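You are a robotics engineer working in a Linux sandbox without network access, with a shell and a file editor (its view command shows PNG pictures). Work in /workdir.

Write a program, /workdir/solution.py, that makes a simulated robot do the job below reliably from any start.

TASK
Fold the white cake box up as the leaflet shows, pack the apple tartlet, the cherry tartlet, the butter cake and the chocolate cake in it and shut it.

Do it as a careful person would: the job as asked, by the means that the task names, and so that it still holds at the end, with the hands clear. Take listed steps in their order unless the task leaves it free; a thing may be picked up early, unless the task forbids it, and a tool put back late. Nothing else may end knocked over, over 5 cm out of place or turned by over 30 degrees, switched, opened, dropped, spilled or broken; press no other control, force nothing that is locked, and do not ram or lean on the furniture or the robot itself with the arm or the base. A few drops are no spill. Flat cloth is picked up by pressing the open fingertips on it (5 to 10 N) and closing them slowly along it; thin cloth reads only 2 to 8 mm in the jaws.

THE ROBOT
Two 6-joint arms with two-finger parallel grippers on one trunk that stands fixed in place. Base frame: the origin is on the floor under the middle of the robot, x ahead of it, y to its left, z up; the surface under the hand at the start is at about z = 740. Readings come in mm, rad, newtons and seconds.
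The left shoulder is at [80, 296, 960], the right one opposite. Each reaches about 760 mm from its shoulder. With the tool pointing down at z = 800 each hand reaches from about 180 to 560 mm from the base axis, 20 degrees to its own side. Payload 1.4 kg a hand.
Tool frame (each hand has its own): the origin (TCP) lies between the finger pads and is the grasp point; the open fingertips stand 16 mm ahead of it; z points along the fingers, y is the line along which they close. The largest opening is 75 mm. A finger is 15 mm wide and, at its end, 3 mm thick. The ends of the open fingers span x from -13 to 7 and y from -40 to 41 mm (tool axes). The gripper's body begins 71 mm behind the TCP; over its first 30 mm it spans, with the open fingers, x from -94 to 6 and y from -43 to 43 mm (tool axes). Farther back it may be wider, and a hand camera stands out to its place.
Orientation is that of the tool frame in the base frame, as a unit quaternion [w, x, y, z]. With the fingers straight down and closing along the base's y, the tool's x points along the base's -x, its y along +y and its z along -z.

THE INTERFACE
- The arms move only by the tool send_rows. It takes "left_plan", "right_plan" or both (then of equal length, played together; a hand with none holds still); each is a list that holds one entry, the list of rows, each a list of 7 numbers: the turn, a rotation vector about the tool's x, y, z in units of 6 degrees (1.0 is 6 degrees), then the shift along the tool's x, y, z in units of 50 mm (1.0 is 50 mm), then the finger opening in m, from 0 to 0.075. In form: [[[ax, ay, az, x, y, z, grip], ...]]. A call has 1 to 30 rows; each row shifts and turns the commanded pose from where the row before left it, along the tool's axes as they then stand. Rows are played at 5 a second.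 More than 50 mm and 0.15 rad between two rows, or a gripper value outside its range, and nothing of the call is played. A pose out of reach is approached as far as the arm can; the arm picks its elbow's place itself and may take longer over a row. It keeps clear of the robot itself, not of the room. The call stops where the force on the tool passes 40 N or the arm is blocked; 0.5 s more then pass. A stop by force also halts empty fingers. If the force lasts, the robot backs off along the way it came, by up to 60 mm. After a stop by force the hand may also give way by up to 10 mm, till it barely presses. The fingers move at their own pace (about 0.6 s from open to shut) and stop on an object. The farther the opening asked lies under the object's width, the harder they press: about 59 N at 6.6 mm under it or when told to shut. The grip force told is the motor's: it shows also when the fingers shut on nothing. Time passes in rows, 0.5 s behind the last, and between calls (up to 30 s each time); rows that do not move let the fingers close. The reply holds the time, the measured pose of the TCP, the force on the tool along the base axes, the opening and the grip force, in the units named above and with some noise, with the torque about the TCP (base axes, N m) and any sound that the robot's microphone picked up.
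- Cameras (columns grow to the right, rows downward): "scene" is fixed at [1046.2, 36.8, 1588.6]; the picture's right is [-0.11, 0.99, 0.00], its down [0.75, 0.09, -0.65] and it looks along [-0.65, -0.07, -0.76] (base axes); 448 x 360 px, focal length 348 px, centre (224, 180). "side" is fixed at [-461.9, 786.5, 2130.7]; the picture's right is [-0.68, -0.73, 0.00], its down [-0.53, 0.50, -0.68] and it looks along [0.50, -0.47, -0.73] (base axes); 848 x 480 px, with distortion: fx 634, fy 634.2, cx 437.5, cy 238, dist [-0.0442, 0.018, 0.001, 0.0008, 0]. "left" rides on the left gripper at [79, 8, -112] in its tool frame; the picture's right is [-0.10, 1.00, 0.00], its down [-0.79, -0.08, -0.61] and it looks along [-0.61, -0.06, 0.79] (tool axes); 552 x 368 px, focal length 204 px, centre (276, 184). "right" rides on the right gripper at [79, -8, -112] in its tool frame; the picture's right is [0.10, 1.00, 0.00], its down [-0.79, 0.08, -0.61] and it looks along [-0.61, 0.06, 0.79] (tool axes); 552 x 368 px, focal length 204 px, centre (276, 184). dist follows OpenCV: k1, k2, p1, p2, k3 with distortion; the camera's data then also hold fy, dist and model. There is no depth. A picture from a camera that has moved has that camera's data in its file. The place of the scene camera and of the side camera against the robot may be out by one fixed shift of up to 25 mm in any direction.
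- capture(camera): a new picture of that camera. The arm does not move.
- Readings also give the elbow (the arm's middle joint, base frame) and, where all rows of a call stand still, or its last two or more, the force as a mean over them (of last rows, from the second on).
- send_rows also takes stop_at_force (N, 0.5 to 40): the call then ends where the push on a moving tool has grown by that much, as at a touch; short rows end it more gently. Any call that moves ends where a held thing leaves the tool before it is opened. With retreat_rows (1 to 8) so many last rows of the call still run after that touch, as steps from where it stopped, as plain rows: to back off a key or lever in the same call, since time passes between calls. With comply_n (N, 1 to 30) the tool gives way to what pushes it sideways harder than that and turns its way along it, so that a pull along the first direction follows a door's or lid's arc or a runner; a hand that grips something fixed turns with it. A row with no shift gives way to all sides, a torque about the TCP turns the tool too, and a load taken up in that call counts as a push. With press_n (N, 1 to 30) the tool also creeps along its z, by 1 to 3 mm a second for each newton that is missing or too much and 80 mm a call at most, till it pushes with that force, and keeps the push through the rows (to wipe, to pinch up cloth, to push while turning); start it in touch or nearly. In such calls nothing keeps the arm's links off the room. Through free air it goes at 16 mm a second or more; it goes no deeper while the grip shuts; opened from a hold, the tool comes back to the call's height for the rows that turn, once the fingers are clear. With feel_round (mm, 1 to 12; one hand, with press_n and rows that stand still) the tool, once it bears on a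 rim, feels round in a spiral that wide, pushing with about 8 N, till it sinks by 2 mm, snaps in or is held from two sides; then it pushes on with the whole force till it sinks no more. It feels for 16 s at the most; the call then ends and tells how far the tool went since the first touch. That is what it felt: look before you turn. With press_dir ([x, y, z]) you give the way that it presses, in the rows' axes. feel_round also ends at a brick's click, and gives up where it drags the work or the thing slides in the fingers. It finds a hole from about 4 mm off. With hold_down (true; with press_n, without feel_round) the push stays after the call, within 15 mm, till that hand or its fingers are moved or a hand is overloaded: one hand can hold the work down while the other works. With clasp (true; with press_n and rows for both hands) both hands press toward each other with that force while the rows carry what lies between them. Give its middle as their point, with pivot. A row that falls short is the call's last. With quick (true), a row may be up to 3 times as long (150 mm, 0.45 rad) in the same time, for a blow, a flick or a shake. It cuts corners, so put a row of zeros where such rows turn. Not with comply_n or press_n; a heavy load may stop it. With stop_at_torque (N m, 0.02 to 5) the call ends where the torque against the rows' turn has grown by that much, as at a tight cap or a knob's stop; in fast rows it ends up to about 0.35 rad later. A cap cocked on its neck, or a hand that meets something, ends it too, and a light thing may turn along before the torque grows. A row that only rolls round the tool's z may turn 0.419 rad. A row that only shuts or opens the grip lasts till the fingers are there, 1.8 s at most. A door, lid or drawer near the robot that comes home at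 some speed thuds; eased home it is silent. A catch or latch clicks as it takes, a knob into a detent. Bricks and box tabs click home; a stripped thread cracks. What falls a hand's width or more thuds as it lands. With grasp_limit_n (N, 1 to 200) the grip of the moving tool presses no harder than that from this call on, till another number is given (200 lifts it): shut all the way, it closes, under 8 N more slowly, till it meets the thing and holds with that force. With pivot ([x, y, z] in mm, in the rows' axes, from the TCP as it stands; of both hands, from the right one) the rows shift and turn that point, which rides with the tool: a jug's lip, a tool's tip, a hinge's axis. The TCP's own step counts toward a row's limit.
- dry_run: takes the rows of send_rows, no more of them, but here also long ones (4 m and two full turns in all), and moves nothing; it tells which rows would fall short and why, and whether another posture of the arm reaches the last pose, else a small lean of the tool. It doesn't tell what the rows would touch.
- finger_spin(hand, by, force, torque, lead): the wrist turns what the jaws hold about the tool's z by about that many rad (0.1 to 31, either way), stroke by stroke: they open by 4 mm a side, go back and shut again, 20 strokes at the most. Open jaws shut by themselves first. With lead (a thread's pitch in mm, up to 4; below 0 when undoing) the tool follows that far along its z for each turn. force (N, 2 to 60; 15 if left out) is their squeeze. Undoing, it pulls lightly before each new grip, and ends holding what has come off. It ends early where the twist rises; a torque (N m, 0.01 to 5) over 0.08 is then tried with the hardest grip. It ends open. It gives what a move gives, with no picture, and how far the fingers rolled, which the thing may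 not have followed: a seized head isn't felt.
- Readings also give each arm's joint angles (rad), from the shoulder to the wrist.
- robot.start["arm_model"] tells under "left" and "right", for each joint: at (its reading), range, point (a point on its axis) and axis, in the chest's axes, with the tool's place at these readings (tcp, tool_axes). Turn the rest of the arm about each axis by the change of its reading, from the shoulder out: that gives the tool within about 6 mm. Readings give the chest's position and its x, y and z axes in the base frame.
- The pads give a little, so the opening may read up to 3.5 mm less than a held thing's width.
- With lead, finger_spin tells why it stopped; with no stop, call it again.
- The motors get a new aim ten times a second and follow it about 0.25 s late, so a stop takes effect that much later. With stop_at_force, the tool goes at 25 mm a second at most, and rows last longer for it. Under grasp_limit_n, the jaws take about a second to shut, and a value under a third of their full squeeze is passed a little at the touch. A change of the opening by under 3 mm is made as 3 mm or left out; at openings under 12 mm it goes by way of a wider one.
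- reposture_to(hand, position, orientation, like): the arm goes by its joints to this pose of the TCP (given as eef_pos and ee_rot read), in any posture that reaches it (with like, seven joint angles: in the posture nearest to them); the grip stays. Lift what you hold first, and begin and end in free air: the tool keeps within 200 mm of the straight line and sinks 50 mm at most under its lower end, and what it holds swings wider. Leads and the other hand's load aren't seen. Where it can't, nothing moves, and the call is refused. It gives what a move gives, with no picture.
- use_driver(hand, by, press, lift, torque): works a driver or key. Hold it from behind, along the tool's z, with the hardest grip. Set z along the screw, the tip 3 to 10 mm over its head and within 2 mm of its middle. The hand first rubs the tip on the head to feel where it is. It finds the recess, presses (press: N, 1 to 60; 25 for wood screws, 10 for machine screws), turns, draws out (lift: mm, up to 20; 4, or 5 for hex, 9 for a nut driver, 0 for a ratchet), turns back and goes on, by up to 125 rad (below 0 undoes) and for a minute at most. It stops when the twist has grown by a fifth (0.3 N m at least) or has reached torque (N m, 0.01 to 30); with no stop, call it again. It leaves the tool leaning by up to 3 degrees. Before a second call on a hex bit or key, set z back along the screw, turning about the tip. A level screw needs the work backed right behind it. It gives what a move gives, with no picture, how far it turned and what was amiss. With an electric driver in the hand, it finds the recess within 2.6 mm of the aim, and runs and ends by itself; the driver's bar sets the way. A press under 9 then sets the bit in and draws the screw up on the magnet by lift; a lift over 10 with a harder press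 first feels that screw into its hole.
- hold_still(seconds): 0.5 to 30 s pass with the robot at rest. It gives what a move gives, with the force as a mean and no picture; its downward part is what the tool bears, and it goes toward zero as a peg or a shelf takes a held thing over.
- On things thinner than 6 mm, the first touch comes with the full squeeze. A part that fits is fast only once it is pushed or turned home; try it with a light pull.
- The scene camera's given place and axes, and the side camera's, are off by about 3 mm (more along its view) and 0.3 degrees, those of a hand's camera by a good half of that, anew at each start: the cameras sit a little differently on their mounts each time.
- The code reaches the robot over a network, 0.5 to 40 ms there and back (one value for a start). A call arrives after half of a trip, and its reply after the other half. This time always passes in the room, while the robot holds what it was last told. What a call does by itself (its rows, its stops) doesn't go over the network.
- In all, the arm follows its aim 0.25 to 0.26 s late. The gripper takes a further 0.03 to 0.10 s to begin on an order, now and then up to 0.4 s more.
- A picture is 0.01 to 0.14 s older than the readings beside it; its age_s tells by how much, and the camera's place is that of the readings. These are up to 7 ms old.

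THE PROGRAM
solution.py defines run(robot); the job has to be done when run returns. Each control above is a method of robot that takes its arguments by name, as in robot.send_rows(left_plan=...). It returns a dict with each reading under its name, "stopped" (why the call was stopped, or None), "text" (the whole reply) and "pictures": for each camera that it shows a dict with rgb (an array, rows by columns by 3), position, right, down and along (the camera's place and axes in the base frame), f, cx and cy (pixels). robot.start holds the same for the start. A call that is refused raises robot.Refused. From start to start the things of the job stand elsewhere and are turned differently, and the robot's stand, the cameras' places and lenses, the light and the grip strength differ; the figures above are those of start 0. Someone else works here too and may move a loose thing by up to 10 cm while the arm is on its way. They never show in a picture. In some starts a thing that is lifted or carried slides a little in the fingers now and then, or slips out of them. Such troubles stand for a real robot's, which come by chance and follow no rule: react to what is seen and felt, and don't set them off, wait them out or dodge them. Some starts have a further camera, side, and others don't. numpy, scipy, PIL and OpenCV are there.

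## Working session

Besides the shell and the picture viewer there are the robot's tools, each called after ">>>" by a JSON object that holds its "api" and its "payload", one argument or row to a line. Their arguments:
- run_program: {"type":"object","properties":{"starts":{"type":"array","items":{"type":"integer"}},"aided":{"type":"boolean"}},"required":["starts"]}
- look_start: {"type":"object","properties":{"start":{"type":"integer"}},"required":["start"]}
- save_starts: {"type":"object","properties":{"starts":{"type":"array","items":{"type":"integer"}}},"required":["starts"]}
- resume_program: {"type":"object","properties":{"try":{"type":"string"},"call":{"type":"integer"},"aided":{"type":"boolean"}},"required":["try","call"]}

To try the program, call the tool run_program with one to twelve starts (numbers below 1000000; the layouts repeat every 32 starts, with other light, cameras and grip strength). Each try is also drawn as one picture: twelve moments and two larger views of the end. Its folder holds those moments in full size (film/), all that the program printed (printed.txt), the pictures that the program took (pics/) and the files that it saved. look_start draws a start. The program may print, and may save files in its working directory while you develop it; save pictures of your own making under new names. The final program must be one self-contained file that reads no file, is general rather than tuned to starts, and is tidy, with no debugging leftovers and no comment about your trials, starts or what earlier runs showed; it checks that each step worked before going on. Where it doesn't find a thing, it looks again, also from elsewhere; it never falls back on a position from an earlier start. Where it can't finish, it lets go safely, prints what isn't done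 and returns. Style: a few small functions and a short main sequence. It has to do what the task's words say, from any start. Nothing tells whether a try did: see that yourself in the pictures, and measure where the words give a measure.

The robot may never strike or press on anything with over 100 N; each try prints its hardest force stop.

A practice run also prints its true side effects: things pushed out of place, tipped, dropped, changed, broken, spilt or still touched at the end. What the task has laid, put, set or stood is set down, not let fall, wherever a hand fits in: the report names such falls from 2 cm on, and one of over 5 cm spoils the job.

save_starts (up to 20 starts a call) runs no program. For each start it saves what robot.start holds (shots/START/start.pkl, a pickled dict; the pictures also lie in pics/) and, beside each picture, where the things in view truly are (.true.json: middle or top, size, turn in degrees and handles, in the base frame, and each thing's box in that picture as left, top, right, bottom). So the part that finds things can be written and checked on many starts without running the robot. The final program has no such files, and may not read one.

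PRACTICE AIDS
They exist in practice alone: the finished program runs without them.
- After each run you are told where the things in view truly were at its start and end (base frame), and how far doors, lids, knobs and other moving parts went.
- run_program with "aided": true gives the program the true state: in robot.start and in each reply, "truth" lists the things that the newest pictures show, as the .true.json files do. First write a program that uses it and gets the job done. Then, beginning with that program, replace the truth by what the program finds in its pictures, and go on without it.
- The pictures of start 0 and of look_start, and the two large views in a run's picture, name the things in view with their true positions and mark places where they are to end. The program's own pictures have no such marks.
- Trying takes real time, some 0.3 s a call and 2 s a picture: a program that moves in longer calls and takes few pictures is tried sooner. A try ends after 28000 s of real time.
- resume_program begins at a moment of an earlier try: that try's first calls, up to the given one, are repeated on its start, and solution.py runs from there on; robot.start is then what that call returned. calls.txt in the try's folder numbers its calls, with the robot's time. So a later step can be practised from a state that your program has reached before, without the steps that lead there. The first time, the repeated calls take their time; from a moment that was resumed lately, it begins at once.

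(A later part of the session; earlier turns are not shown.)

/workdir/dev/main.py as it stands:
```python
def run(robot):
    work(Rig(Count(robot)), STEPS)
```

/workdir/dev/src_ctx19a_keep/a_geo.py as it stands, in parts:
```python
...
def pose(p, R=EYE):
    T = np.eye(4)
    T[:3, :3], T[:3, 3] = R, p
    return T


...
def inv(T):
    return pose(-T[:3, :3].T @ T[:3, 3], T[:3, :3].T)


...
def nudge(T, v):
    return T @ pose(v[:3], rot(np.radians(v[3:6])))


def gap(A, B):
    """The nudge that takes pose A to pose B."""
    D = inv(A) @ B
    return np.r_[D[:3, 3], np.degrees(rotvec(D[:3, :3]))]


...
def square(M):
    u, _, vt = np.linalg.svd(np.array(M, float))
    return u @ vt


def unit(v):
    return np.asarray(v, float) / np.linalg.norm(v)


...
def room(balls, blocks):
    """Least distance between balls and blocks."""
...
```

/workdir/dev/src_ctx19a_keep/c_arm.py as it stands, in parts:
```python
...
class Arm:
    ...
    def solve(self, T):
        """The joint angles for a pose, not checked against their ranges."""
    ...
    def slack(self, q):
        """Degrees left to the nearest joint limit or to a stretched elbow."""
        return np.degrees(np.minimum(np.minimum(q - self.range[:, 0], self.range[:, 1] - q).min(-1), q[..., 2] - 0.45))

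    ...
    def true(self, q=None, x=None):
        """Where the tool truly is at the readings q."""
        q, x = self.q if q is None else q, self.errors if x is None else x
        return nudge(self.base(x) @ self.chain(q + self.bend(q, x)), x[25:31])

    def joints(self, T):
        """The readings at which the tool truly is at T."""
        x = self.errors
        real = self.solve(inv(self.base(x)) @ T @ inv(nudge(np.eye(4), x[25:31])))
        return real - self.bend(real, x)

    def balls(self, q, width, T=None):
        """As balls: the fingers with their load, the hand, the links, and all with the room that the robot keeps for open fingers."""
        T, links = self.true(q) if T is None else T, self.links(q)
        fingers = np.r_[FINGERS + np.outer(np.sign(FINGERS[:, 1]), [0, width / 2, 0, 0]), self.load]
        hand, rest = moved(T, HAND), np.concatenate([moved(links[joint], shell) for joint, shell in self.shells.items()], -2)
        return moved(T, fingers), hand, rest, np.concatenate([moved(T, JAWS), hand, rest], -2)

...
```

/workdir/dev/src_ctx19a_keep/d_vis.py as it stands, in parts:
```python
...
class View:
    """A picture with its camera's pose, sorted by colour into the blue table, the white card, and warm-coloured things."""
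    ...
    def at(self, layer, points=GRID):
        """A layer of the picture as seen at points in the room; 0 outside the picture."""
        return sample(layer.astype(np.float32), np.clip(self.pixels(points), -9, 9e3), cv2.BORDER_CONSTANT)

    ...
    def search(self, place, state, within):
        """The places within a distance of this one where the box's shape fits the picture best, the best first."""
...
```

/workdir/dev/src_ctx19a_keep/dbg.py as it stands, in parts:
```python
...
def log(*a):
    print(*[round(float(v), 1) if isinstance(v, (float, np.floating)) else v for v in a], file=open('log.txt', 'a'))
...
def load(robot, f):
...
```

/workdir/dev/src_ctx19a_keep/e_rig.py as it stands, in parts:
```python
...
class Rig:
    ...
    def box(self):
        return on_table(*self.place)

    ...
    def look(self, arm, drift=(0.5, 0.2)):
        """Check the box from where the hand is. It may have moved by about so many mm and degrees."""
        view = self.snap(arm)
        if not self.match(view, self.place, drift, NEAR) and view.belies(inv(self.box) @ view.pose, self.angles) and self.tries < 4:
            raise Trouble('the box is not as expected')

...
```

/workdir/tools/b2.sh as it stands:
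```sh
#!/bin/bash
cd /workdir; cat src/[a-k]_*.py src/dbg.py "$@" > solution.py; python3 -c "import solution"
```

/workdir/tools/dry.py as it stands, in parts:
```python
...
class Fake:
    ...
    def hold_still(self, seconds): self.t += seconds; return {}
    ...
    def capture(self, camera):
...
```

```bash
cd /workdir; f=runs/079_start2116/log.txt; grep -n "STEP\|TROUBLE" $f | head -30; awk '/STEP bend left side/,/STEP tuck right front/' $f | cut -c1-260
```

```text
10:STEP pry right side 58.7
21:STEP pry left side 104.7
32:STEP bend right side 148.8
48:STEP bend left side 221.0
64:STEP tuck right front ear 275.4
73:TROUBLE only 61.9
74:STEP tuck right front ear 312.3
93:STEP tuck right back ear 396.7
103:STEP tuck left front ear 444.9
117:STEP tuck left back ear 509.0
124:TROUBLE missed the left back ear
132:STEP tuck left back ear 579.0
138:TROUBLE missed the left back ear
144:STEP tuck left back ear 644.5
150:TROUBLE missed the left back ear
156:STEP tuck left back ear 709.0
162:TROUBLE missed the left back ear
168:STEP tuck left back ear 785.5
174:TROUBLE missed the left back ear
180:STEP tuck left back ear 854.1
186:TROUBLE missed the left back ear
192:STEP tuck left back ear 918.9
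198:TROUBLE missed the left back ear
STEP bend left side 221.0
SAVED 092 at call 92
plan bend the left side ('right', 11.5) ('left', np.float64(1.0))
  look94 131 148 200 [-3.3 -0.1  3.   0.  -0.1  0.1]  
  look98 136 139 182 [ 0.7  0.7 -0.3  0.   0.2  0.1]  
   felt -0.3
 101 edge off [3.1 4.4 1. ] [ 0.9 -0.2  0. ] F [-5.4  4.2  5.1] w 45.5 1.6 oF [ 1.   0.8 27.5] | [470.  69. 741.  95.   0.] ls=16.7 rbe=-6.7 rfe=-6.7 rs=84.2
   at 56.0 force 4.3 deep 1.5 lag -0.4
   at 88.0 force 4.3 deep 0.2 lag -0.7
   at 112.0 force 4.3 deep 0.3 lag -0.8
   at 132.0 force 3.8 deep -0.3 lag 0.1
   at 156.0 force 6.4 deep 0.1 lag 2.0
 107 bent 7.6 off [-3.5  1.1  6.4] [-0.1  1.6 -0.4] F [-6.8  5.  14.7] w 45.2 0.0 oF [ 1.2  1.3 26.9] | [470.  69. 741.  94.   0.] lbe=-29.7 lfe=-29.7 ls=147.8 rbe=-6.7 rfe=-6.7 rs=84.2
 112 set off [-0.4  0.3 -2.3] [ 0.4  0.  -0.1] F [-0.2  0.  -0.7] w 45.2 0.0 oF [ 1.   1.1 -1.3] | [469.  69. 742.  94.   0.] lbe=-38.6 lfe=-38.6 ls=92.9 rbe=-6.7 rfe=-6.7 rs=84.2
  inspect right 29.6
  look117 191 204 262 [-1.5 -0.6 -2.3  0.1  0.3 -0.5] ls:92~1/93 lfe:-38~1/0 lbe:8~1/-39 
STEP tuck right front ear 275.4
```

```bash
cd /workdir; f=runs/079_start2116/log.txt; awk '/STEP tuck left back/{n++} n>=1 && n<=2' $f | cut -c1-280
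```

```text
STEP tuck left back ear 509.0
SAVED 227 at call 227
plan fold the left back ear ('left', np.float64(1.2)) ('right', np.float64(1.8))
  look230 148 160 170 [ 1.1 -0.5 -0.9  0.1 -0.1 -0.1] rs:90~1/85 
RESYNC left [-0.9  0.2  0.1 -0.  -0.2 -0.9]
  look235 111 113 253 [-1.1 -1.   0.7 -0.3  0.1  0. ] lbe:8~1/-38 
 238 pinched off [-1.  -0.3  1. ] [0.2 0.5 0.2] F [-1.8  0.7  0.7] w 0.0 39.3 oF [-0.3 -0.2 15.1] | [346. -28. 742.  -1.   0.] lbe=-38.5 ls=91.9 rfe=91.2
TROUBLE missed the left back ear
RESYNC right [-0.  -0.9  1.5  0.  -0.2  0.6]
RESYNC right [-0.7 -0.  -0.2  0.4 -0.2 -0.8]
  look248 195 203 275 [ 0.6 -0.3 -0.1  0.  -0.1 -0.1] rs:89~1/85 lbe:11~6/-38 
  look250 133 149 165 [ 1.5  0.6  0.7 -0.  -0.1 -0. ] lbe:11~6/0 
  look255 150 159 203 [ 0.3  1.6  3.4  0.1 -0.2  0.3] lbe:11~8/-38 
  look257 149 157 173 [-2.1  0.1 -0.3  0.   0.  -0. ] lbe:11~8/0 
survey [359.5 -23.8  -0.7] [346. -28. 742.  -1.   0.] low 3 tall 6
STEP tuck left back ear 579.0
SAVED 259 at call 259
plan fold the left back ear ('left', np.float64(1.2)) ('right', np.float64(1.0))
  look261 126 138 154 [ 2.7  0.   0.4 -0.  -0.1 -0.1] lbe:11~8/0 
  look265 103 103 229 [ 1.   0.4 -0.1 -0.1  0.1 -0.2] lbe:11~8/-38 
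 268 pinched off [-1.8 -0.1  1.2] [0.3 0.2 0.2] F [-1.4 -0.   0.2] w 0.0 38.3 oF [ 0.1 -0.4 13.2] | [346. -28. 742.  -1.   0.] lbe=-38.5 ls=91.9 rbe=90.9 rfe=91.2
TROUBLE missed the left back ear
  look276 203 216 289 [ 1.5  0.8  1.1 -0.   0.2 -0.3] rs:89~1/85 lbe:12~5/-38 
  look278 78 90 98 [-0.2  0.4  0.2 -0.   0.1 -0. ] lbe:12~5/0 
  look283 209 225 286 [ 1.8  1.9  4.   0.2 -0.2  0.2] lbe:12~8/-38 
  look285 96 99 104 [ 0.1 -0.2 -0.1  0.  -0.1  0.1] lbe:12~8/-38 
survey [358.  -25.2  -0.9] [346. -29. 742.  -1.   0.] low 3 tall 6
```

```bash
cd /workdir; cat tools/lk.py | head -40; ls runs/079_start2116/*.pkl | tr '\n' ' ' | sed 's/runs\/079_start2116\///g' | cut -c1-1500
```

```text
"""lk.py run_start n... : the pictures of looks with the expected outline drawn -> view/a.png"""
import sys, pickle; sys.path.insert(0,'/workdir')
import numpy as np, cv2, solution as S
out=[]
for n in sys.argv[2:]:
    d=pickle.load(open(f'/workdir/runs/{sys.argv[1]}/look{int(n):03d}.pkl','rb')); v=S.View(d['pic']); img=np.ascontiguousarray(d['pic']['rgb'])
    for rings in S.faces(np.eye(4), d['angles'])[1::3]:
        cv2.polylines(img,[np.int32(np.clip(v.pixels(r,d['C']),-3e3,3e3)) for r in rings],True,(255,0,0),1)
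    cv2.putText(img,n,(5,20),0,0.7,(255,255,0),2); out.append(img)
    print(n, S.true_box(d['truth']), S.brief(S.true_angles(d['truth'])), '| est', S.brief(d['angles']))
while len(out)%2 and len(out)>1: out.append(0*out[0])
cv2.imwrite('/workdir/view/a.png', np.vstack([np.hstack(out[i:i+2]) for i in range(0,len(out),2)])[...,::-1])
024.pkl 045.pkl 064.pkl 092.pkl 117.pkl 136.pkl 176.pkl 198.pkl 227.pkl 259.pkl 287.pkl 315.pkl 346.pkl 374.pkl 402.pkl look005.pkl look007.pkl look009.pkl look011.pkl look016.pkl look018.pkl look020.pkl look022.pkl look027.pkl look032.pkl look045.pkl look047.pkl look051.pkl look064.pkl look069.pkl look074.pkl look092.pkl look094.pkl look098.pkl look117.pkl look119.pkl look124.pkl look136.pkl look140.pkl look146.pkl look150.pkl look156.pkl look160.pkl look164.pkl look176.pkl look180.pkl look185.pkl look198.pkl look201.pkl look207.pkl look211.pkl look215.pkl look227.pkl look230.pkl look235.pkl look248.pkl look250.pkl look255.pkl look257.pkl look261.pkl look265.pkl look276.pkl look278.pkl look283.pkl look285.pkl look289.pkl look293.pkl look304.pkl look306.pkl look311.pkl look313.pkl look318.pkl look322.pkl look334.pkl look336.pkl look341.pkl look344.pkl look348.pkl look352.pkl look363.pkl look365.pkl look370.pkl look372.pkl look376.pkl look380.pkl look391.pkl look393.pkl look398.pkl look400.pkl look404.pkl look408.pkl views024.pkl views259.pkl views287.pkl views315.pkl views346.pkl views374.pkl views402.pkl 
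```

```bash
cd /workdir; python3 tools/lk.py 079_start2116 117 235 248 255
```

```text
117 [469.  69. 742.  94.   0.] lbe=-38.6 ls=92.9 rbe=-6.7 rfe=-6.7 rs=84.2 | est lbe=-6.0 lfe=-37.0 ls=93.0 rbe=-4.0 rfe=-6.5 rs=83.8
235 [346. -28. 742.  -1.   0.] lbe=-38.5 ls=91.9 rfe=91.2 | est lbe=7.9 lfe=92.0 ls=90.0 rbe=92.8 rfe=91.7 rs=89.9
248 [346. -28. 742.  -1.   0.] lbe=-38.5 lfe=91.5 ls=91.9 rbe=90.9 rfe=91.2 rs=84.6 | est lbe=7.9 lfe=92.0 ls=90.0 rbe=92.8 rfe=91.7 rs=88.7
255 [346. -28. 742.  -1.   0.] lbe=-38.5 lfe=91.5 ls=91.9 rbe=90.9 rfe=91.2 rs=84.6 | est lbe=11.0 lfe=92.0 ls=91.0 rbe=93.0 rfe=91.7 rs=88.1
```

View /workdir/view/a.png

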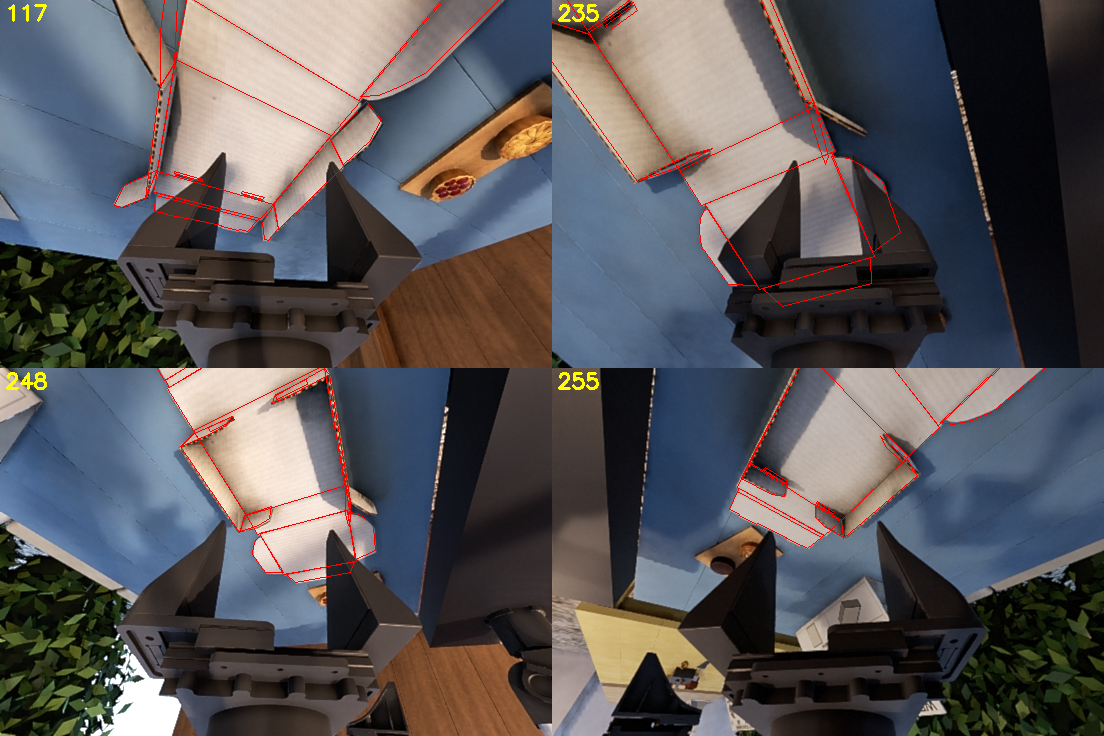

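```bash
cd /workdir; for f in runs/0{66,73,79}_*/log.txt; do grep -B3 "TROUBLE missed the .* ear" $f | grep -v "RESYNC\|^--" | head -4 | cut -c1-230 | sed "s|^|$(dirname $f | cut -c6-) |" ; done
```

```text
066_start1411   look137 141 151 205 [-0.3  0.2 -1.6  0.   0.1 -0. ] rfe:66~3/0 lbe:-12~1/-11 
066_start1411   look141 168 184 259 [ 2.3  0.7  1.4  0.  -0.  -0.1] rfe:66~3/-35 
066_start1411  144 pinched off [ 0.2 -1.7 -1. ] [ 0.2  0.1 -0.2] F [ 0.  -0.9  0.7] w 0.0 40.3 oF [ 1.1  2.  16.3] | [399. -83. 742. -71.   0.] lbe=-11.3 lfe=-11.3 rfe=-34.9 rs=91.6
066_start1411 TROUBLE missed the right front ear
073_start1882   look163 86 97 161 [-0.1 -0.4  0.1  0.  -0.  -0.1]  
073_start1882   look167 74 86 279 [ 2.6  1.4  1.5 -0.1 -0.2  0.1] lfe:17~2/-10 
073_start1882  170 pinched off [-13.2  -3.8  12.6] [-0.7  3.  -0.1] F [-1.1 -1.2  0.1] w 0.0 38.9 oF [-0.   0.9 14.6] | [355.  47. 742. 159.   0.] lfe=-7.7 ls=80.0
073_start1882 TROUBLE missed the left front ear
079_start2083   look170 171 172 227 [ 0.7  0.2  0.4 -0.2  0.1 -0.1] ls:91~1/86 
079_start2083   look174 125 128 209 [ 1.4  0.4 -1.1  0.1  0.3  0.2] ls:91~1/86 lfe:3~1/-14 
079_start2083  177 pinched off [0.8 1.1 0.7] [ 0.2 -0.1  0.3] F [-1.1 -0.4 -0.2] w 0.0 39.9 oF [-0.7  0.8 14.4] | [402.  -5. 742. -99.   0.] lfe=-13.6 ls=86.4 rbe=88.9 rfe=90.5 rs=84.1
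079_start2083 TROUBLE missed the left front ear
079_start2116   look235 111 113 253 [-1.1 -1.   0.7 -0.3  0.1  0. ] lbe:8~1/-38 
079_start2116  238 pinched off [-1.  -0.3  1. ] [0.2 0.5 0.2] F [-1.8  0.7  0.7] w 0.0 39.3 oF [-0.3 -0.2 15.1] | [346. -28. 742.  -1.   0.] lbe=-38.5 ls=91.9 rfe=91.2
079_start2116 TROUBLE missed the left back ear
079_start2116   look261 126 138 154 [ 2.7  0.   0.4 -0.  -0.1 -0.1] lbe:11~8/0 
079_start2317   look209 100 106 162 [-0.1  1.8  0.  -0.   0.2 -0.1]  
079_start2317  212 pinched off [ 1.8 -1.1 -4.3] [-0.3 -0.   0. ] F [-1.2  2.8  0.1] w 0.0 41.1 oF [ 0.4 -0.  14.9] | [410.   3. 742. -70.   0.] lbe=-7.2 ls=84.1 rbe=60.9 rfe=91.7 rs=91.2
079_start2317 TROUBLE missed the right back ear
```

```bash
cd /workdir; f=runs/079_start2251/log.txt; awk '/STEP pry right wing/{n++} n>=1 && n<=4' $f | cut -c1-250 | grep -v SAVED | head -70
```

```text
STEP pry right wing 729.3
plan move [421.  -1. -50.] [340.   0. -90.]
RESYNC right [ 0.1 -0.7  1.5 -1.3 -0.   0.1]
  look337 183 240 352 [-1.1  1.7  0.6  0.1  0.1 -0.1]  
 340 pinched off [-0.3 -3.1 -0.7] [-0.7  0.1  0.1] F [-1.1 -1.8  1.4] w 2.1 50.1 oF [0.5 0.9 0. ] | [435.   5. 742. -50.   0.] fro=89.4 inn=88.9 lfe=89.6 ls=89.2 rbe=91.6 rfe=89.6 rs=89.5 top=90.3
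  look343 193 229 349 [ 0.8  1.3 -1.3  0.2 -0.2  0.5]  
 344 moved off [ 1.6 -1.2 -2.5] [-0.5 -0.1 -0.2] F [ 0.5 -0.6 -0.7] w 34.1 0.0 oF [0.2 1.3 0.3] | [358.  -2. 742. -90.   0.] fro=89.4 inn=88.9 lbe=91.8 lfe=89.6 ls=89.2 rbe=91.6 rfe=89.6 rs=90.8 top=90.2
plan pry up the right wing ('left', 4.8) ('right', np.float64(0.0))
RESYNC right [ 0.1 -0.7  0.9 -1.4  0.3  0. ]
  look348 11 16 120 none
TROUBLE the box is not as expected
STOP stopped in row 5 (right hand): the force on the tool passed its limit at 40 N (the readings are from after the stop); the commanded pose is now the measured one
STOP stopped in row 2 (right hand): the force on the tool passed its limit at 40 N (the readings are from after the stop); the commanded pose is now the measured one
RESYNC right [ 0.6 -1.4 -1.6  3.   1.1  0.7]
  look357 180 209 273 [-0.  -3.5 -3.1  0.  -0.2  0.2] rw:-2~3/0 
  look359 191 198 265 [ 2.1 -0.6 -1.   0.2 -0.2  0.5] rw:1~2/0 
RESYNC left [-0.9  0.1  0.1  0.1 -1.6 -0.5]
  look364 205 245 293 [-3.3 -0.2 -0.4 -0.   0.2 -0.2] rw:-1~2/0 
RESYNC left [-0.2 -0.8  1.1 -1.5 -0.1 -0.1]
  look367 205 205 213 [ 0.8 -0.7 -1.   0.  -0.1 -0.1]  
RESYNC left [ 0.5  0.2 -0.4  1.1  0.1  0.7]
survey [348.3  -2.3 -89.4] [364.   0. 742. -89.   0.] low 2 tall 5
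STEP pry right wing 802.7
plan pry up the right wing ('left', 4.8) ('right', np.float64(1.0))
RESYNC right [-0.1 -1.4  1.4 -0.4  0.  -0.1]
  look374 46 92 212 none
TROUBLE the box is not as expected
STOP stopped in row 6 (right hand): the force on the tool passed its limit at 40 N (the readings are from after the stop); the commanded pose is now the measured one
STOP stopped in row 3 (right hand): the force on the tool passed its limit at 40 N (the readings are from after the stop); the commanded pose is now the measured one
RESYNC right [-1.1 -0.5  1.  -2.6 -1.3 -2. ]
  look382 283 303 341 [-1.7  1.9  1.4  0.  -0.1  0.3] rw:2~3/0 
  look384 205 207 211 [ 1.7 -0.5 -0.5  0.1 -0.1  0.1] rw:2~2/0 
  look388 229 278 342 [-3.1  0.  -0.6 -0.1  0.2 -0.2] rw:-1~2/0 
  look390 188 190 191 [-0.1 -1.2 -1.8  0.1  0.  -0.1]  
survey [348.9  -3.2 -89.5] [364.   0. 742. -89.   0.] low 2 tall 5
STEP pry right wing 859.8
plan pry up the right wing ('left', 4.8) ('right', np.float64(1.0))
  look395 1 1 199 none
TROUBLE the box is not as expected
STOP stopped in row 6 (right hand): the force on the tool passed its limit at 62 N (the readings are from after the stop); the commanded pose is now the measured one
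STOP stopped in row 6 (right hand): the force on the tool passed its limit at 56 N (the readings are from after the stop); the commanded pose is now the measured one
RESYNC right [-0.7 -0.4  0.7 -1.3 -0.9 -1.4]
  look402 306 329 362 [-0.9  1.9  1.5  0.  -0.2  0.3] rw:2~3/0 fro:92~2/89 top:90~8/90 inn:90~8/89 
  look404 197 198 204 [ 1.4 -0.5 -0.7  0.  -0.1  0.1] rw:2~2/0 top:90~8/90 inn:90~8/0 
RESYNC left [-0.6  1.  -1.2  0.3 -1.1  0.1]
  look409 266 306 349 [-3.   0.1  0.3 -0.   0.2 -0.4] rw:-1~2/0 fro:93~2/89 top:90~8/90 inn:90~8/89 
  look411 182 184 185 [-0.4 -0.5 -1.1  0.  -0.  -0.2] top:90~8/90 inn:90~8/0 
survey [348.3  -2.7 -89.4] [364.   0. 742. -89.   0.] low 2 tall 5
STEP pry right wing 919.8
plan pry up the right wing ('left', 4.8) ('right', np.float64(6.1))
  look416 234 247 338 [ 2.1  0.4 -1.2 -0.2 -0.7  0.5] top:90~8/0 inn:90~8/0 
  look421 125 129 147 [ 1.5 -0.4 -2.  -0.2  0.2 -0.3] top:90~8/0 inn:90~8/0 
   felt -1.7
 424 edge off [ 5.5 -3.   2. ] [-0.7 -0.4 -0.3] F [-7.8 -1.4  4.1] w 45.8 3.9 oF [-1.3  1.6 20.1] | [364.   0. 742. -89.   0.] lbe=91.8 ls=89.2 rbe=91.5 rs=90.8
 426 top off [ 39.8  -9.3 -12.5] [-1.6 -5.5 -2.8] F [-1.6 -4.3 -1.8] w 45.0 0.1 oF [-0.7  1.3 20.6] | [366.   2. 742. -90.   0.] lbe=91.8 ls=89.2 rbe=91.5 rs=90.8
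 430 pried off [1.5 1.3 0.1] [-0.1 -0.5 -0.1] F [-0.7  0.  -1.4] w 45.0 0.1 oF [ 0.4 -1.3  0.6] | [364.   3. 742. -91.   0.] lbe=91.8 ls=89.2 rbe=91.5 rs=90.8 rw=5.9
  inspect left 17.3
  look434 115 117 133 [-3.4  0.3 -0.3  0.1  1.7 -0.5] rw:5~1/6 top:90~8/0 inn:90~8/0 
TROUBLE only 5.3
```

```bash
cd /workdir; python3 tools/lk.py 079_start2251 348 374 395 416; sed -n '346,353p;394,399p' runs/079_start2251/calls.txt | cut -c1-330
```

```text
348 [358.  -2. 742. -90.   0.] lbe=91.8 rbe=91.6 rfe=89.6 rs=90.8 | est fro=90.0 inn=90.0 lbe=93.0 lfe=90.0 ls=90.0 rbe=94.3 rfe=90.0 rs=90.0 tab=2.0 top=90.0
374 [364.   0. 742. -89.   0.] lbe=91.8 rbe=91.5 rfe=89.6 rs=90.8 | est fro=90.0 inn=90.0 lbe=93.4 lfe=90.0 ls=90.0 rbe=94.5 rfe=90.0 rs=90.0 tab=2.0 top=90.0
395 [364.   0. 742. -89.   0.] lbe=91.8 rbe=91.5 rfe=89.6 rs=90.8 | est fro=90.0 inn=90.0 lbe=94.3 lfe=90.0 ls=90.0 rbe=94.5 rfe=90.0 rs=90.0 tab=2.0 top=90.0
416 [364.   0. 742. -89.   0.] lbe=91.8 rbe=91.5 rfe=89.6 rs=90.8 | est fro=93.1 inn=90.0 lbe=94.5 lfe=90.0 ls=90.0 rbe=94.5 rfe=90.0 rs=90.0 tab=2.0 top=90.0
346 749.9 s send_rows
347 750.8 s send_rows
348 750.8 s capture
349 752.4 s send_rows
350 754.1 s send_rows
351 754.9 s send_rows
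352 761.5 s send_rows
353 765.2 s send_rows
394 870.4 s send_rows
395 870.5 s capture
396 872.1 s send_rows
397 874.3 s send_rows
398 880.9 s send_rows
399 884.6 s send_rows
```

View /workdir/view/a.png

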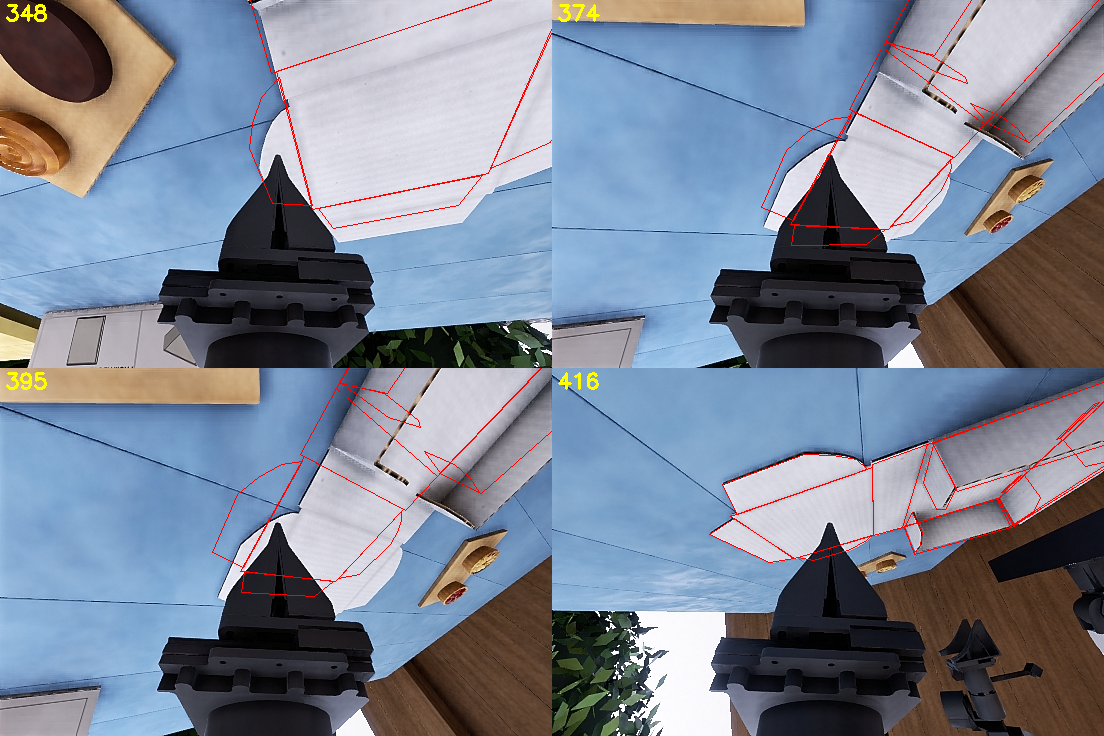

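```bash
cd /workdir; cat > /tmp/t.py <<'E'
import sys, pickle; sys.path.insert(0,'/workdir')
import numpy as np, solution as S
rig=S.load(None,'079_start2251/392')
arm=rig.arms[0]
print(np.degrees(arm.range))
for n in (348,374,395,416):
    d=pickle.load(open(f'runs/079_start2251/look{n}.pkl','rb')); v=S.View(d['pic'])
    read=v.pose@S.inv(rig.eyes[arm].mount)
    q=arm.solve(read); T=arm.true(q)
    print(n, read[:3,3], 'z',read[:3,2], np.degrees(q), 'slack',arm.slack(q), 'true', T[:3,3], 'used pose - from solve', S.gap(d['pose'], S.nudge(T@rig.eyes[arm].mount, arm.errors[19:25])))
    f,h,l,hull=arm.balls(q,0)
    print('   tall',S.room(hull,rig.tall),'stand',S.room(hull,S.STAND),'low',S.room(hull,rig.low), 'elbow', l[7])
E
python3 /tmp/t.py; ls runs/079_start2251/ | grep -v pkl; ls runs/079_start2251/pics | head -5
```

```text
[[-148.  173.]
 [ -88.  118.]
 [   2.  175.]
 [ -88.   88.]
 [   2.  178.]
 [-118.  118.]]
348 [534.  -87.7 789.3] z [ 0.1  0.  -1. ] [20.5 72.3 33.5 68.  89.4 44.4] slack 7.746583067441243 true [ 514.8 -103.7  783.5] used pose - from solve [ 0.3  0.4 -0.1  0.1 -0.1  0.1]
   tall 150.55975 stand 66.900024 low 58.722557 elbow [ 341.9 -194.4 1083.3   79. ]
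374 [523.  -93.  792.1] z [-0.   0.4 -0.9] [17.4 73.  33.5 67.7 68.4 -3.4] slack 7.72460641049551 true [ 505.5 -107.6  786.6] used pose - from solve [ 0.2  0.3 -0.1 -0.  -0.  -0. ]
   tall 122.0612 stand 66.900024 low 80.960365 elbow [ 348.7 -209.3 1079.7   79. ]
395 [536.3 -94.1 806.6] z [ 0.   0.4 -0.9] [17.1 72.9 30.1 68.4 69.2 -3.3] slack 4.281876578517934 true [ 518.3 -108.6  800.1] used pose - from solve [ 0.1  0.2 -0.   0.  -0.   0. ]
   tall 117.20131 stand 66.900024 low 93.266464 elbow [ 346.4 -211.7 1081.9   79. ]
416 [536.3 -97.6 814.8] z [-0.   0.6 -0.8] [ 15.2  60.5  53.7  55.   54.1 -49.2] slack 27.89651277646979 true [ 520.2 -110.3  806. ] used pose - from solve [ 0.1 -0.1  0.1  0.   0.   0. ]
   tall 117.79202 stand 66.900024 low 69.65766 elbow [ 335.2 -225.2 1128.2   79. ]
calls.txt
film
film.png
log.txt
pics
printed.txt
solution.py
000_left.json
000_left.png
000_right.json
000_right.png
000_scene.json
```

```bash
cd /workdir; cat > solution.py <<'E'
def show(r, tag):
    print(tag, {k: v for k, v in r.items() if k.startswith('right') or k in ('t', 'stopped', 'heard')}, file=open('log.txt', 'a'))
def run(robot):
    show(robot.start, 'start')
    for cam in ('scene', 'side', 'right', 'left'):
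        try:
            robot.capture(camera=cam)
        except robot.Refused as e:
            print(e)
    show(robot.hold_still(seconds=2), 'still')
    robot.capture(camera='right')
    for k in range(4):
        show(robot.send_rows(right_plan=[[[0, 0, 0, 0, 0, -0.1, 0]] * 2]), f'back {k}')
        robot.capture(camera='right')
    robot.capture(camera='scene')
E
```

```text
(no output)
```

>>> {"api": "resume_program", "payload": {
  "try": "079_start2251",
  "call": 394,
  "aided": true
}}

```text
start 2251: the program ran to its end; ended at 877 s after 15 calls; force stops 5, the hardest at 40 N; side effects: none; picture: runs/080_start2251/film.png
truly, at the start (base frame, mm): white cake box middle [449.0, 70.0, 741.0], turned -97.0 degrees; apple tartlet middle [460.0, 279.0, 757.0], turned -61.0 degrees; white cake box inside top [451.0, 69.0, 743.0], turned -97.0 degrees; cherry tartlet middle [536.0, 320.0, 757.0], turned -21.0 degrees; butter cake middle [456.0, -280.0, 757.0], turned 106.0 degrees; chocolate cake middle [418.0, -203.0, 757.0], turned 146.0 degrees; white cake box right front ear middle [337.0, -28.0, 741.0], turned to -0.0 degrees (shut 90.0, open 0.0); white cake box inner wall middle [299.0, 87.0, 741.0], turned to 0.0 degrees (shut 90.0, open 0.0); white cake box right side middle [436.0, -40.0, 741.0], turned to 0.0 degrees (shut 90.0, open 0.0); white cake box wall top middle [325.0, 84.0, 741.0], turned to -0.0 degrees (shut 90.0, open 0.0); white cake box front wall middle [352.0, 81.0, 741.0], turned to -0.0 degrees (shut 90.0, open 0.0); cake board middle [437.0, -242.0, 744.0], turned 26.0 degrees; tartlet board middle [498.0, 300.0, 744.0], turned -61.0 degrees; white cake box right back ear middle [533.0,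 -51.0, 741.0], turned to 0.0 degrees (shut 90.0, open 0.0); white cake box left front ear middle [362.0, 190.0, 741.0], turned to -0.0 degrees (shut 90.0, open 0.0); white cake box back wall middle [546.0, 58.0, 741.0], turned to -0.0 degrees (shut 90.0, open 0.0)
truly, at the end (base frame, mm): white cake box middle [364.0, 0.0, 742.0], turned -89.0 degrees; apple tartlet middle [460.0, 279.0, 757.0], turned -61.0 degrees; white cake box inside top [366.0, 0.0, 743.0], turned -89.0 degrees; cherry tartlet middle [536.0, 320.0, 757.0], turned -21.0 degrees; butter cake middle [456.0, -280.0, 757.0], turned 106.0 degrees; chocolate cake middle [418.0, -203.0, 757.0], turned 146.0 degrees; white cake box right lid wing middle [559.0, -97.0, 742.0], turned to 0.4 degrees (shut 90.0, open 0.0); white cake box right back ear middle [435.0, -59.0, 765.0], turned to 91.5 degrees (shut 90.0, open 0.0); white cake box lid middle [554.0, 3.0, 741.0], turned to 0.0 degrees (shut 90.0, open 0.0); white cake box back wall middle [462.0, 2.0, 741.0], turned to -0.0 degrees (shut 90.0, open 0.0); white cake box right side middle [366.0, -86.0, 765.0], turned to 90.8 degrees (shut 90.0, open 0.0); cake board middle [437.0, -242.0, 744.0], turned 26.0 degrees; white cake box lid flap middle [642.0, 5.0, 742.0], turned to 0.1 degrees (shut 90.0, open 0.0); white cake box left back ear middle [433.0, 61.0, 765.0], turned to 91.8 degrees (shut 90.0, open 0.0); white cake box left lid wing middle [556.0, 103.0, 742.0], turned to 1.3 degrees (shut 90.0, open 0.0); white cake box wall top middle [293.0, -1.0, 789.0], turned to 90.2 degrees (shut 90.0, open 0.0)
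truly, parts that move: white cake box right front ear turns from 90 (shut) to 0 (open) degrees: -0 at the start, -12.9 to 150.2 on the way, 89.6 at the end; white cake box inner wall turns from 90 (shut) to 0 (open) degrees: 0 at the start, 0 to 109 on the way, 88.9 at the end; white cake box right side turns from 90 (shut) to 0 (open) degrees: 0 at the start, 0 to 140.7 on the way, 90.8 at the end; white cake box wall top turns from 90 (shut) to 0 (open) degrees: -0 at the start, -0.1 to 98 on the way, 90.2 at the end; white cake box front wall turns from 90 (shut) to 0 (open) degrees: -0 at the start, -0.8 to 91.6 on the way, 89.4 at the end; white cake box right back ear turns from 90 (shut) to 0 (open) degrees: 0 at the start, -12.9 to 155.9 on the way, 91.5 at the end; white cake box left front ear turns from 90 (shut) to 0 (open) degrees: -0 at the start, -8.7 to 154.8 on the way, 89.6 at the end; white cake box back wall turns from 90 (shut) to 0 (open) degrees: -0 at the start, -2 to 12 on the way, -0 at the end
```

```bash
cd /workdir; cat runs/080_start2251/log.txt | cut -c1-520; ls runs/080_start2251/pics | grep png; P=runs/080_start2251/pics; python3 tools/m.py 2 2 1 $(ls $P/*scene.png | head -2) $(ls $P/*right.png | head -3) 2>&1 | tail -1; cat tools/m.py
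```

```text
start {'stopped': None, 't': 870.4, 'right_eef_pos': [536.6, -92.7, 808.2], 'right_ee_rot': [0.053, -0.186, 0.963, 0.186], 'right_force': [-4.9, -1.1, -0.3], 'right_torque': [0.03, -0.05, -0.03], 'right_width': 0.0, 'right_grip_force': 38.6, 'right_joint angles': [0.302, 1.274, 0.0, 0.515, 1.197, 1.211, -0.052], 'right_elbow': [320.1, -219.0, 1037.1], "right joints allow a turn about the tool's z of": [2.094, -2.094]}
still {'stopped': None, 't': 873.2, 'right_eef_pos': [521.9, -97.0, 792.4], 'right_ee_rot': [0.021, -0.181, 0.966, 0.182], 'right_force': [-12.5, -4.3, -1.4], 'right_mean force': [-11.47, -3.4, -1.1], 'right_torque': [0.03, -0.08, 0.03], 'right_width': 0.0, 'right_grip_force': 38.3, 'right_joint angles': [0.302, 1.276, 0.0, 0.578, 1.199, 1.211, -0.052], 'right_elbow': [320.1, -219.0, 1037.1]}
back 0 {'stopped': None, 't': 874.2, 'right_eef_pos': [519.4, -98.8, 789.2], 'right_ee_rot': [0.017, -0.18, 0.967, 0.182], 'right_force': [-19.3, -4.6, -2.1], 'right_torque': [0.03, -0.16, 0.01], 'right_width': 0.0, 'right_grip_force': 38.7, 'right_joint angles': [0.3, 1.271, 0.0, 0.604, 1.187, 1.211, -0.052], 'right_elbow': [319.9, -219.1, 1037.9], "right joints allow a turn about the tool's z of": [2.094, -1.92]}
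back 1 {'stopped': None, 't': 875.2, 'right_eef_pos': [518.9, -101.7, 788.4], 'right_ee_rot': [0.017, -0.179, 0.967, 0.182], 'right_force': [-22.0, -5.2, -3.9], 'right_torque': [0.06, -0.23, -0.01], 'right_width': 0.0, 'right_grip_force': 38.8, 'right_joint angles': [0.295, 1.257, 0.0, 0.634, 1.175, 1.211, -0.056], 'right_elbow': [318.9, -221.1, 1041.0], "right joints allow a turn about the tool's z of": [2.094, -1.92]}
back 2 {'stopped': 'stopped in row 2 (right hand): the force on the tool passed its limit at 40 N (the readings are from after the stop); the commanded pose is now the measured one', 't': 876.2, 'right_eef_pos': [520.1, -103.4, 779.8], 'right_ee_rot': [0.018, -0.179, 0.967, 0.181], 'right_force': [-6.0, -1.0, -0.4], 'right_torque': [0.04, -0.04, -0.01], 'right_width': 0.0, 'right_grip_force': 0.0, 'right_joint angles': [0.293, 1.269, 0.0, 0.642, 1.152, 1.213, -0.059], 'right_elbow': [320.0, -222.1, 1038.9], "right 
back 3 {'stopped': None, 't': 877.2, 'right_eef_pos': [511.4, -106.5, 779.0], 'right_ee_rot': [-0.006, -0.175, 0.968, 0.178], 'right_force': [4.4, 0.9, -0.6], 'right_torque': [-0.01, -0.01, -0.03], 'right_width': 0.0, 'right_grip_force': 0.0, 'right_joint angles': [0.291, 1.293, 0.0, 0.604, 1.216, 1.213, -0.061], 'right_elbow': [322.0, -221.1, 1032.0], "right joints allow a turn about the tool's z of": [2.094, -1.92]}
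447_scene.png
448_side.png
449_right.png
450_left.png
452_right.png
454_right.png
456_right.png
458_right.png
460_right.png
461_scene.png
#!/usr/bin/env python3
# montage: m.py out cols scale files...   (file may be name:l,t,r,b  and/or end with @ to turn 180)
import sys
from PIL import Image, ImageDraw
out,cols,sc=sys.argv[1],int(sys.argv[2]),float(sys.argv[3])
ims=[]
for f in sys.argv[4:]:
    t=f.endswith('@'); f=f.rstrip('@')
    n,_,c=f.partition(':')
    m=Image.open(n).convert('RGB')
    if c: m=m.crop(tuple(map(int,c.split(','))))
    if t: m=m.rotate(180)
    m=m.resize((int(m.width*sc),int(m.height*sc)),Image.LANCZOS)
    ImageDraw.Draw(m).text((3,3),n.split('/')[-1][:-4],fill=(255,255,0))
    ims.append(m)
w=max(m.width for m in ims);h=max(m.height for m in ims)
W=Image.new('RGB',(w*cols,h*((len(ims)+cols-1)//cols)))
for i,m in enumerate(ims): W.paste(m,((i%cols)*w,(i//cols)*h))
W.save('view/'+out+'.png')
```

```bash
cd /workdir; P=runs/080_start2251/pics; python3 tools/m.py a 3 0.8 $P/447_scene.png $P/448_side.png:200,0,760,400 $P/449_right.png $P/452_right.png $P/456_right.png $P/450_left.png; cat $P/449_right.json | cut -c1-400
```

```text
{"position": [462.2, -169.9, 894.6], "right": [-0.4641, 0.8248, 0.3228], "down": [0.6856, 0.1038, 0.7205], "along": [0.5608, 0.5558, -0.6137], "f": 204.2, "cx": 276.0, "cy": 184.0, "age_s": 0.025}
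```

View /workdir/view/a.png

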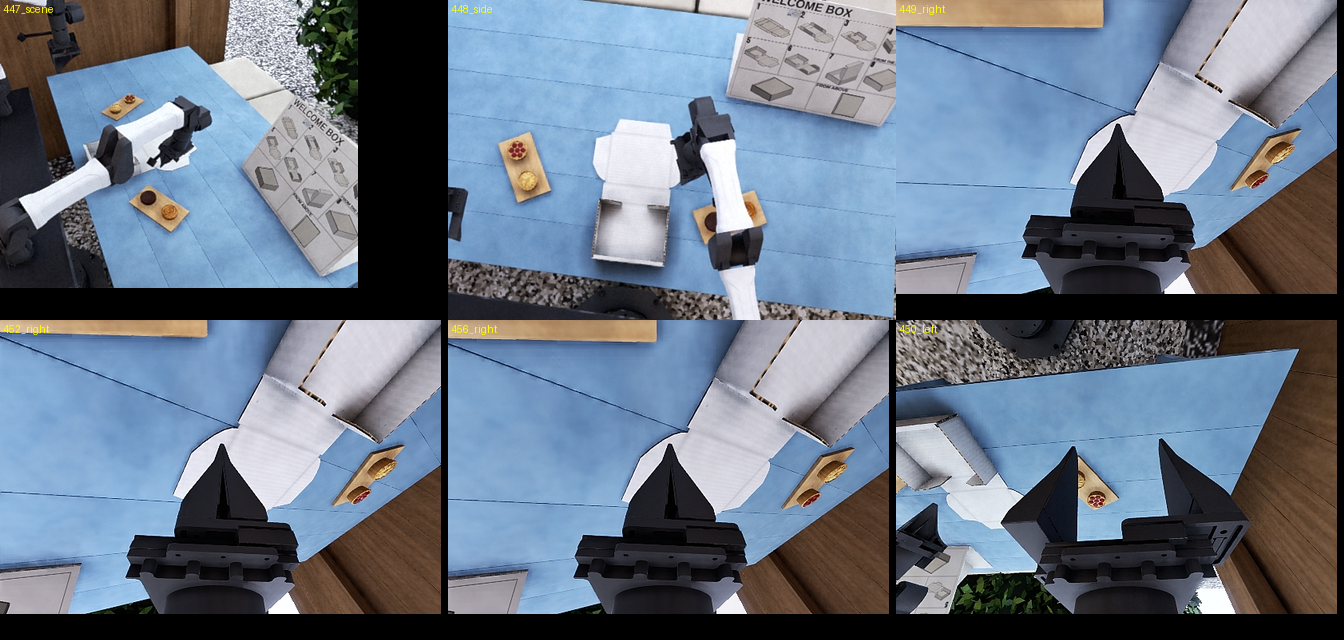

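```bash
cd /workdir; tools/b2.sh dev/main.py; cat > /tmp/t.py <<'E'
import sys, pickle, json; sys.path.insert(0,'/workdir')
import numpy as np, solution as S
from PIL import Image
rig=S.load(None,'079_start2251/392')
arm=rig.arms[0]
shoulder, upper, fore, last = np.diff(arm.point[:5], axis=0)
print('singular at', np.degrees(arm.at[2])-np.degrees(np.arccos(S.unit(upper)@S.unit(fore))))
pics=[(n,pickle.load(open(f'runs/079_start2251/look{n}.pkl','rb'))['pic']) for n in (348,374,395)]
for n in (449,452,454,456,458,460):
    p=json.load(open(f'runs/080_start2251/pics/{n}_right.json')); p['rgb']=np.array(Image.open(f'runs/080_start2251/pics/{n}_right.png').convert('RGB')); pics.append((n,p))
for n,p in pics:
    v=S.View(p); mount=rig.eyes[arm].mount
    q=arm.solve(v.pose@S.inv(mount))
    best=None
    for dq in np.radians(np.arange(-14,14.1,2)):
        q2=q+[0,0,dq,0,0,0]
        C=S.inv(rig.box)@S.nudge(arm.true(q2)@mount, arm.errors[19:25])
        fit=v.fit(C,np.diag([25,25,25,2,2,2.]),rig.angles,{'right wing':1},S.NEAR)
        if fit and (best is None or v.stats[0]>best[0]): best=v.stats[0],S.nudge(C,fit[0])
    if best is None: print(n,'none'); continue
    T=rig.box@best[1]@S.inv(S.nudge(mount,arm.errors[19:25]))
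    print(n, p.get('age_s'), 'read q',np.degrees(q),'seen - read',np.degrees(arm.joints(T)-q), best[0])
E
python3 /tmp/t.py
```

```text
singular at 13.738015317258828
348 0.054 read q [20.5 72.3 33.5 68.  89.4 44.4] seen - read [ 0.5 -3.3  7.9 -3.3  0.3 -0.1] 105
374 0.024 read q [17.4 73.  33.5 67.7 68.4 -3.4] seen - read [-0.2 -5.6 12.6 -4.5  0.2  0.5] 154
395 0.038 read q [17.1 72.9 30.1 68.4 69.2 -3.3] seen - read [-0.2 -5.4 15.8 -4.1  0.3  0.6] 159
449 0.025 read q [17.1 72.9 30.3 68.5 69.2 -3.3] seen - read [-0.2 -5.3 15.4 -4.2  0.1  0.5] 157
452 0.025 read q [17.1 73.  33.4 68.5 69.2 -3.3] seen - read [-0.2 -6.1 12.6 -5.4 -0.1  0.5] 152
454 0.026 read q [17.  72.7 34.8 67.9 69.2 -3.3] seen - read [-0.1 -5.7 11.5 -4.8  0.2  0.6] 152
456 0.027 read q [16.7 72.  36.3 67.3 69.2 -3.5] seen - read [ 0.1 -4.7 10.1 -4.4 -0.1  0.7] 150
458 0.025 read q [16.7 72.8 36.9 66.3 69.3 -3.7] seen - read [-0.1 -4.6  9.6 -4.7 -0.2  0.6] 149
460 0.026 read q [16.5 74.1 35.1 69.4 69.4 -3.8] seen - read [ 0.1 -7.4  8.8 -6.9  0.   0.5] 150
```

```bash
cd /workdir; cat > /tmp/t.py <<'E'
import sys, pickle, json, glob, re; sys.path.insert(0,'/workdir')
import numpy as np, solution as S
for run in sorted(glob.glob('runs/07[39]_*')):
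    marks=sorted(glob.glob(run+'/[0-9]*.pkl')); rig=S.load(None,marks[-1][5:-4]); log=open(run+'/log.txt').read()
    out=[]
    for f in sorted(glob.glob(run+'/look*.pkl')):
        d=pickle.load(open(f,'rb')); p=d['pic']; n=int(re.findall(r'look(\d+)',f)[0])
        P=S.pose(p['position'], S.square([p['right'],p['down'],p['along']]).T)
        arm=min(rig.arms,key=lambda a: np.abs(S.gap(S.nudge(a.true(a.solve(P@S.inv(rig.eyes[a].mount)))@rig.eyes[a].mount,a.errors[19:25]),d['pose'])).sum())
        q=np.degrees(arm.solve(P@S.inv(rig.eyes[arm].mount)))
        if q[2]<42 and n>30:
            m=re.search(rf'look{n} \d+ \d+ \d+ (none|\[.*?\])',log)
            r=m[1] if m else '?'
            if r[0]=='[': v=np.array(r[1:-1].split(),float); r=f'{np.linalg.norm(v[:3]):.0f}/{np.linalg.norm(v[3:]):.1f}'
            out.append(f'{arm.name[0]}{q[1]:.0f},{q[2]:.0f}:{r}')
    print(run[5:],*out)
E
python3 /tmp/t.py
```

```text
073_start1257 r69,40:4/0.3 r71,36:1/0.0 r72,32:1/0.2 l65,40:1/0.3 l63,41:5/0.1 r69,39:3/0.5 l70,34:1/0.5 r64,36:3/0.9 l68,40:2/0.2
073_start1602 l64,36:6/0.6 r65,36:1/0.4 l70,35:2/0.1 l62,40:6/2.7
073_start1648 l67,35:2/0.4 l65,39:3/2.1 l68,37:3/0.5 l68,38:4/0.5 r66,41:2/0.2 l67,36:3/0.2 r71,34:3/0.8 l72,32:0/0.2 r64,37:2/0.5
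073_start1681 l62,42:3/0.2 l65,35:3/0.2 l64,37:4/1.7 l70,35:1/0.2 l74,34:4/0.4 r64,41:2/0.1 r67,39:3/0.1 r70,35:1/0.7 l71,33:1/0.4 l70,39:1/0.3 r64,41:1/0.5 r50,40:7/0.1
073_start1715 r61,41:3/1.8 l68,37:1/0.1 r70,34:2/0.5 l72,33:2/0.1 r50,42:4/0.3
073_start1748 r62,41:7/3.9 r52,41:none r53,39:none r53,38:none r55,36:none r54,39:none
073_start1782 l53,38:24/0.9 r69,38:7/0.5 l68,34:1/0.5 r73,32:4/0.2 l72,35:6/0.2 r67,37:1/0.3 l74,29:1/0.4 l70,37:1/0.2
073_start1816 l66,35:4/0.1 r62,41:5/5.6 r71,31:4/0.9 r71,32:3/0.1 r71,32:3/0.1 l70,37:2/0.0 r64,35:2/0.8 l73,31:4/0.1
073_start1849 l64,41:2/0.3 r71,34:1/0.2 l72,30:3/0.3
073_start1882 r73,33:4/0.6 l72,33:3/0.3 r66,33:2/0.6 r51,40:6/0.2
073_start1916 l69,39:3/0.5 l65,39:5/0.2 l68,36:3/0.8
073_start1951 l68,37:2/0.1 l64,41:0/0.4 r71,32:5/0.4 l73,30:0/0.2
079_start2016 r70,34:4/0.2 r69,35:3/0.9 r74,31:3/0.2 r70,37:3/0.1 r71,32:2/0.5 r68,37:2/0.5
079_start2049 l64,41:5/0.4 l68,39:0/0.3 l63,41:2/0.3 r66,38:2/0.1 r69,38:3/0.3 r67,41:2/0.2 l72,31:1/0.3 l69,39:2/0.2
079_start2083 l66,37:2/0.3 l65,39:1/0.1 r69,37:2/0.6 l71,35:1/0.1 r66,36:1/1.2 l71,37:2/0.4
079_start2116 r67,42:2/0.4 r64,37:3/0.6
079_start2149 l72,41:3/0.1 l67,41:4/0.5 r65,38:4/0.1 l50,40:7/0.1
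079_start2183 l71,33:5/0.0 l68,34:2/0.1 l66,35:2/0.3 r70,36:1/0.5 l71,33:1/0.1 l69,39:2/0.5
079_start2216 l68,37:3/0.2 r67,42:1/0.1 l63,41:2/0.1 l69,36:1/0.4
079_start2251 l63,40:8/3.2 r72,34:none r73,34:none r73,30:none r49,41:3/0.1
079_start2284 l72,42:2/0.5 r68,35:2/0.2 r70,37:2/0.4 l71,36:2/0.2
079_start2317 l66,36:3/0.6 l65,38:1/0.3 l66,42:3/0.3 l69,35:4/0.3 r67,35:2/0.2 r70,29:2/0.2 r67,34:1/0.1 r72,33:3/0.7 l71,35:2/0.3 r64,36:1/0.5
079_start2357 l75,31:3/0.2 l65,38:5/0.4 l64,37:6/0.8 r69,37:3/0.6 r68,40:2/0.3 l67,42:4/0.9 r63,40:1/0.6 l72,35:3/0.8
079_start2397 l67,37:3/0.1 r67,40:3/0.3 l71,33:1/0.3 r65,34:2/0.7 l70,37:3/0.3
```

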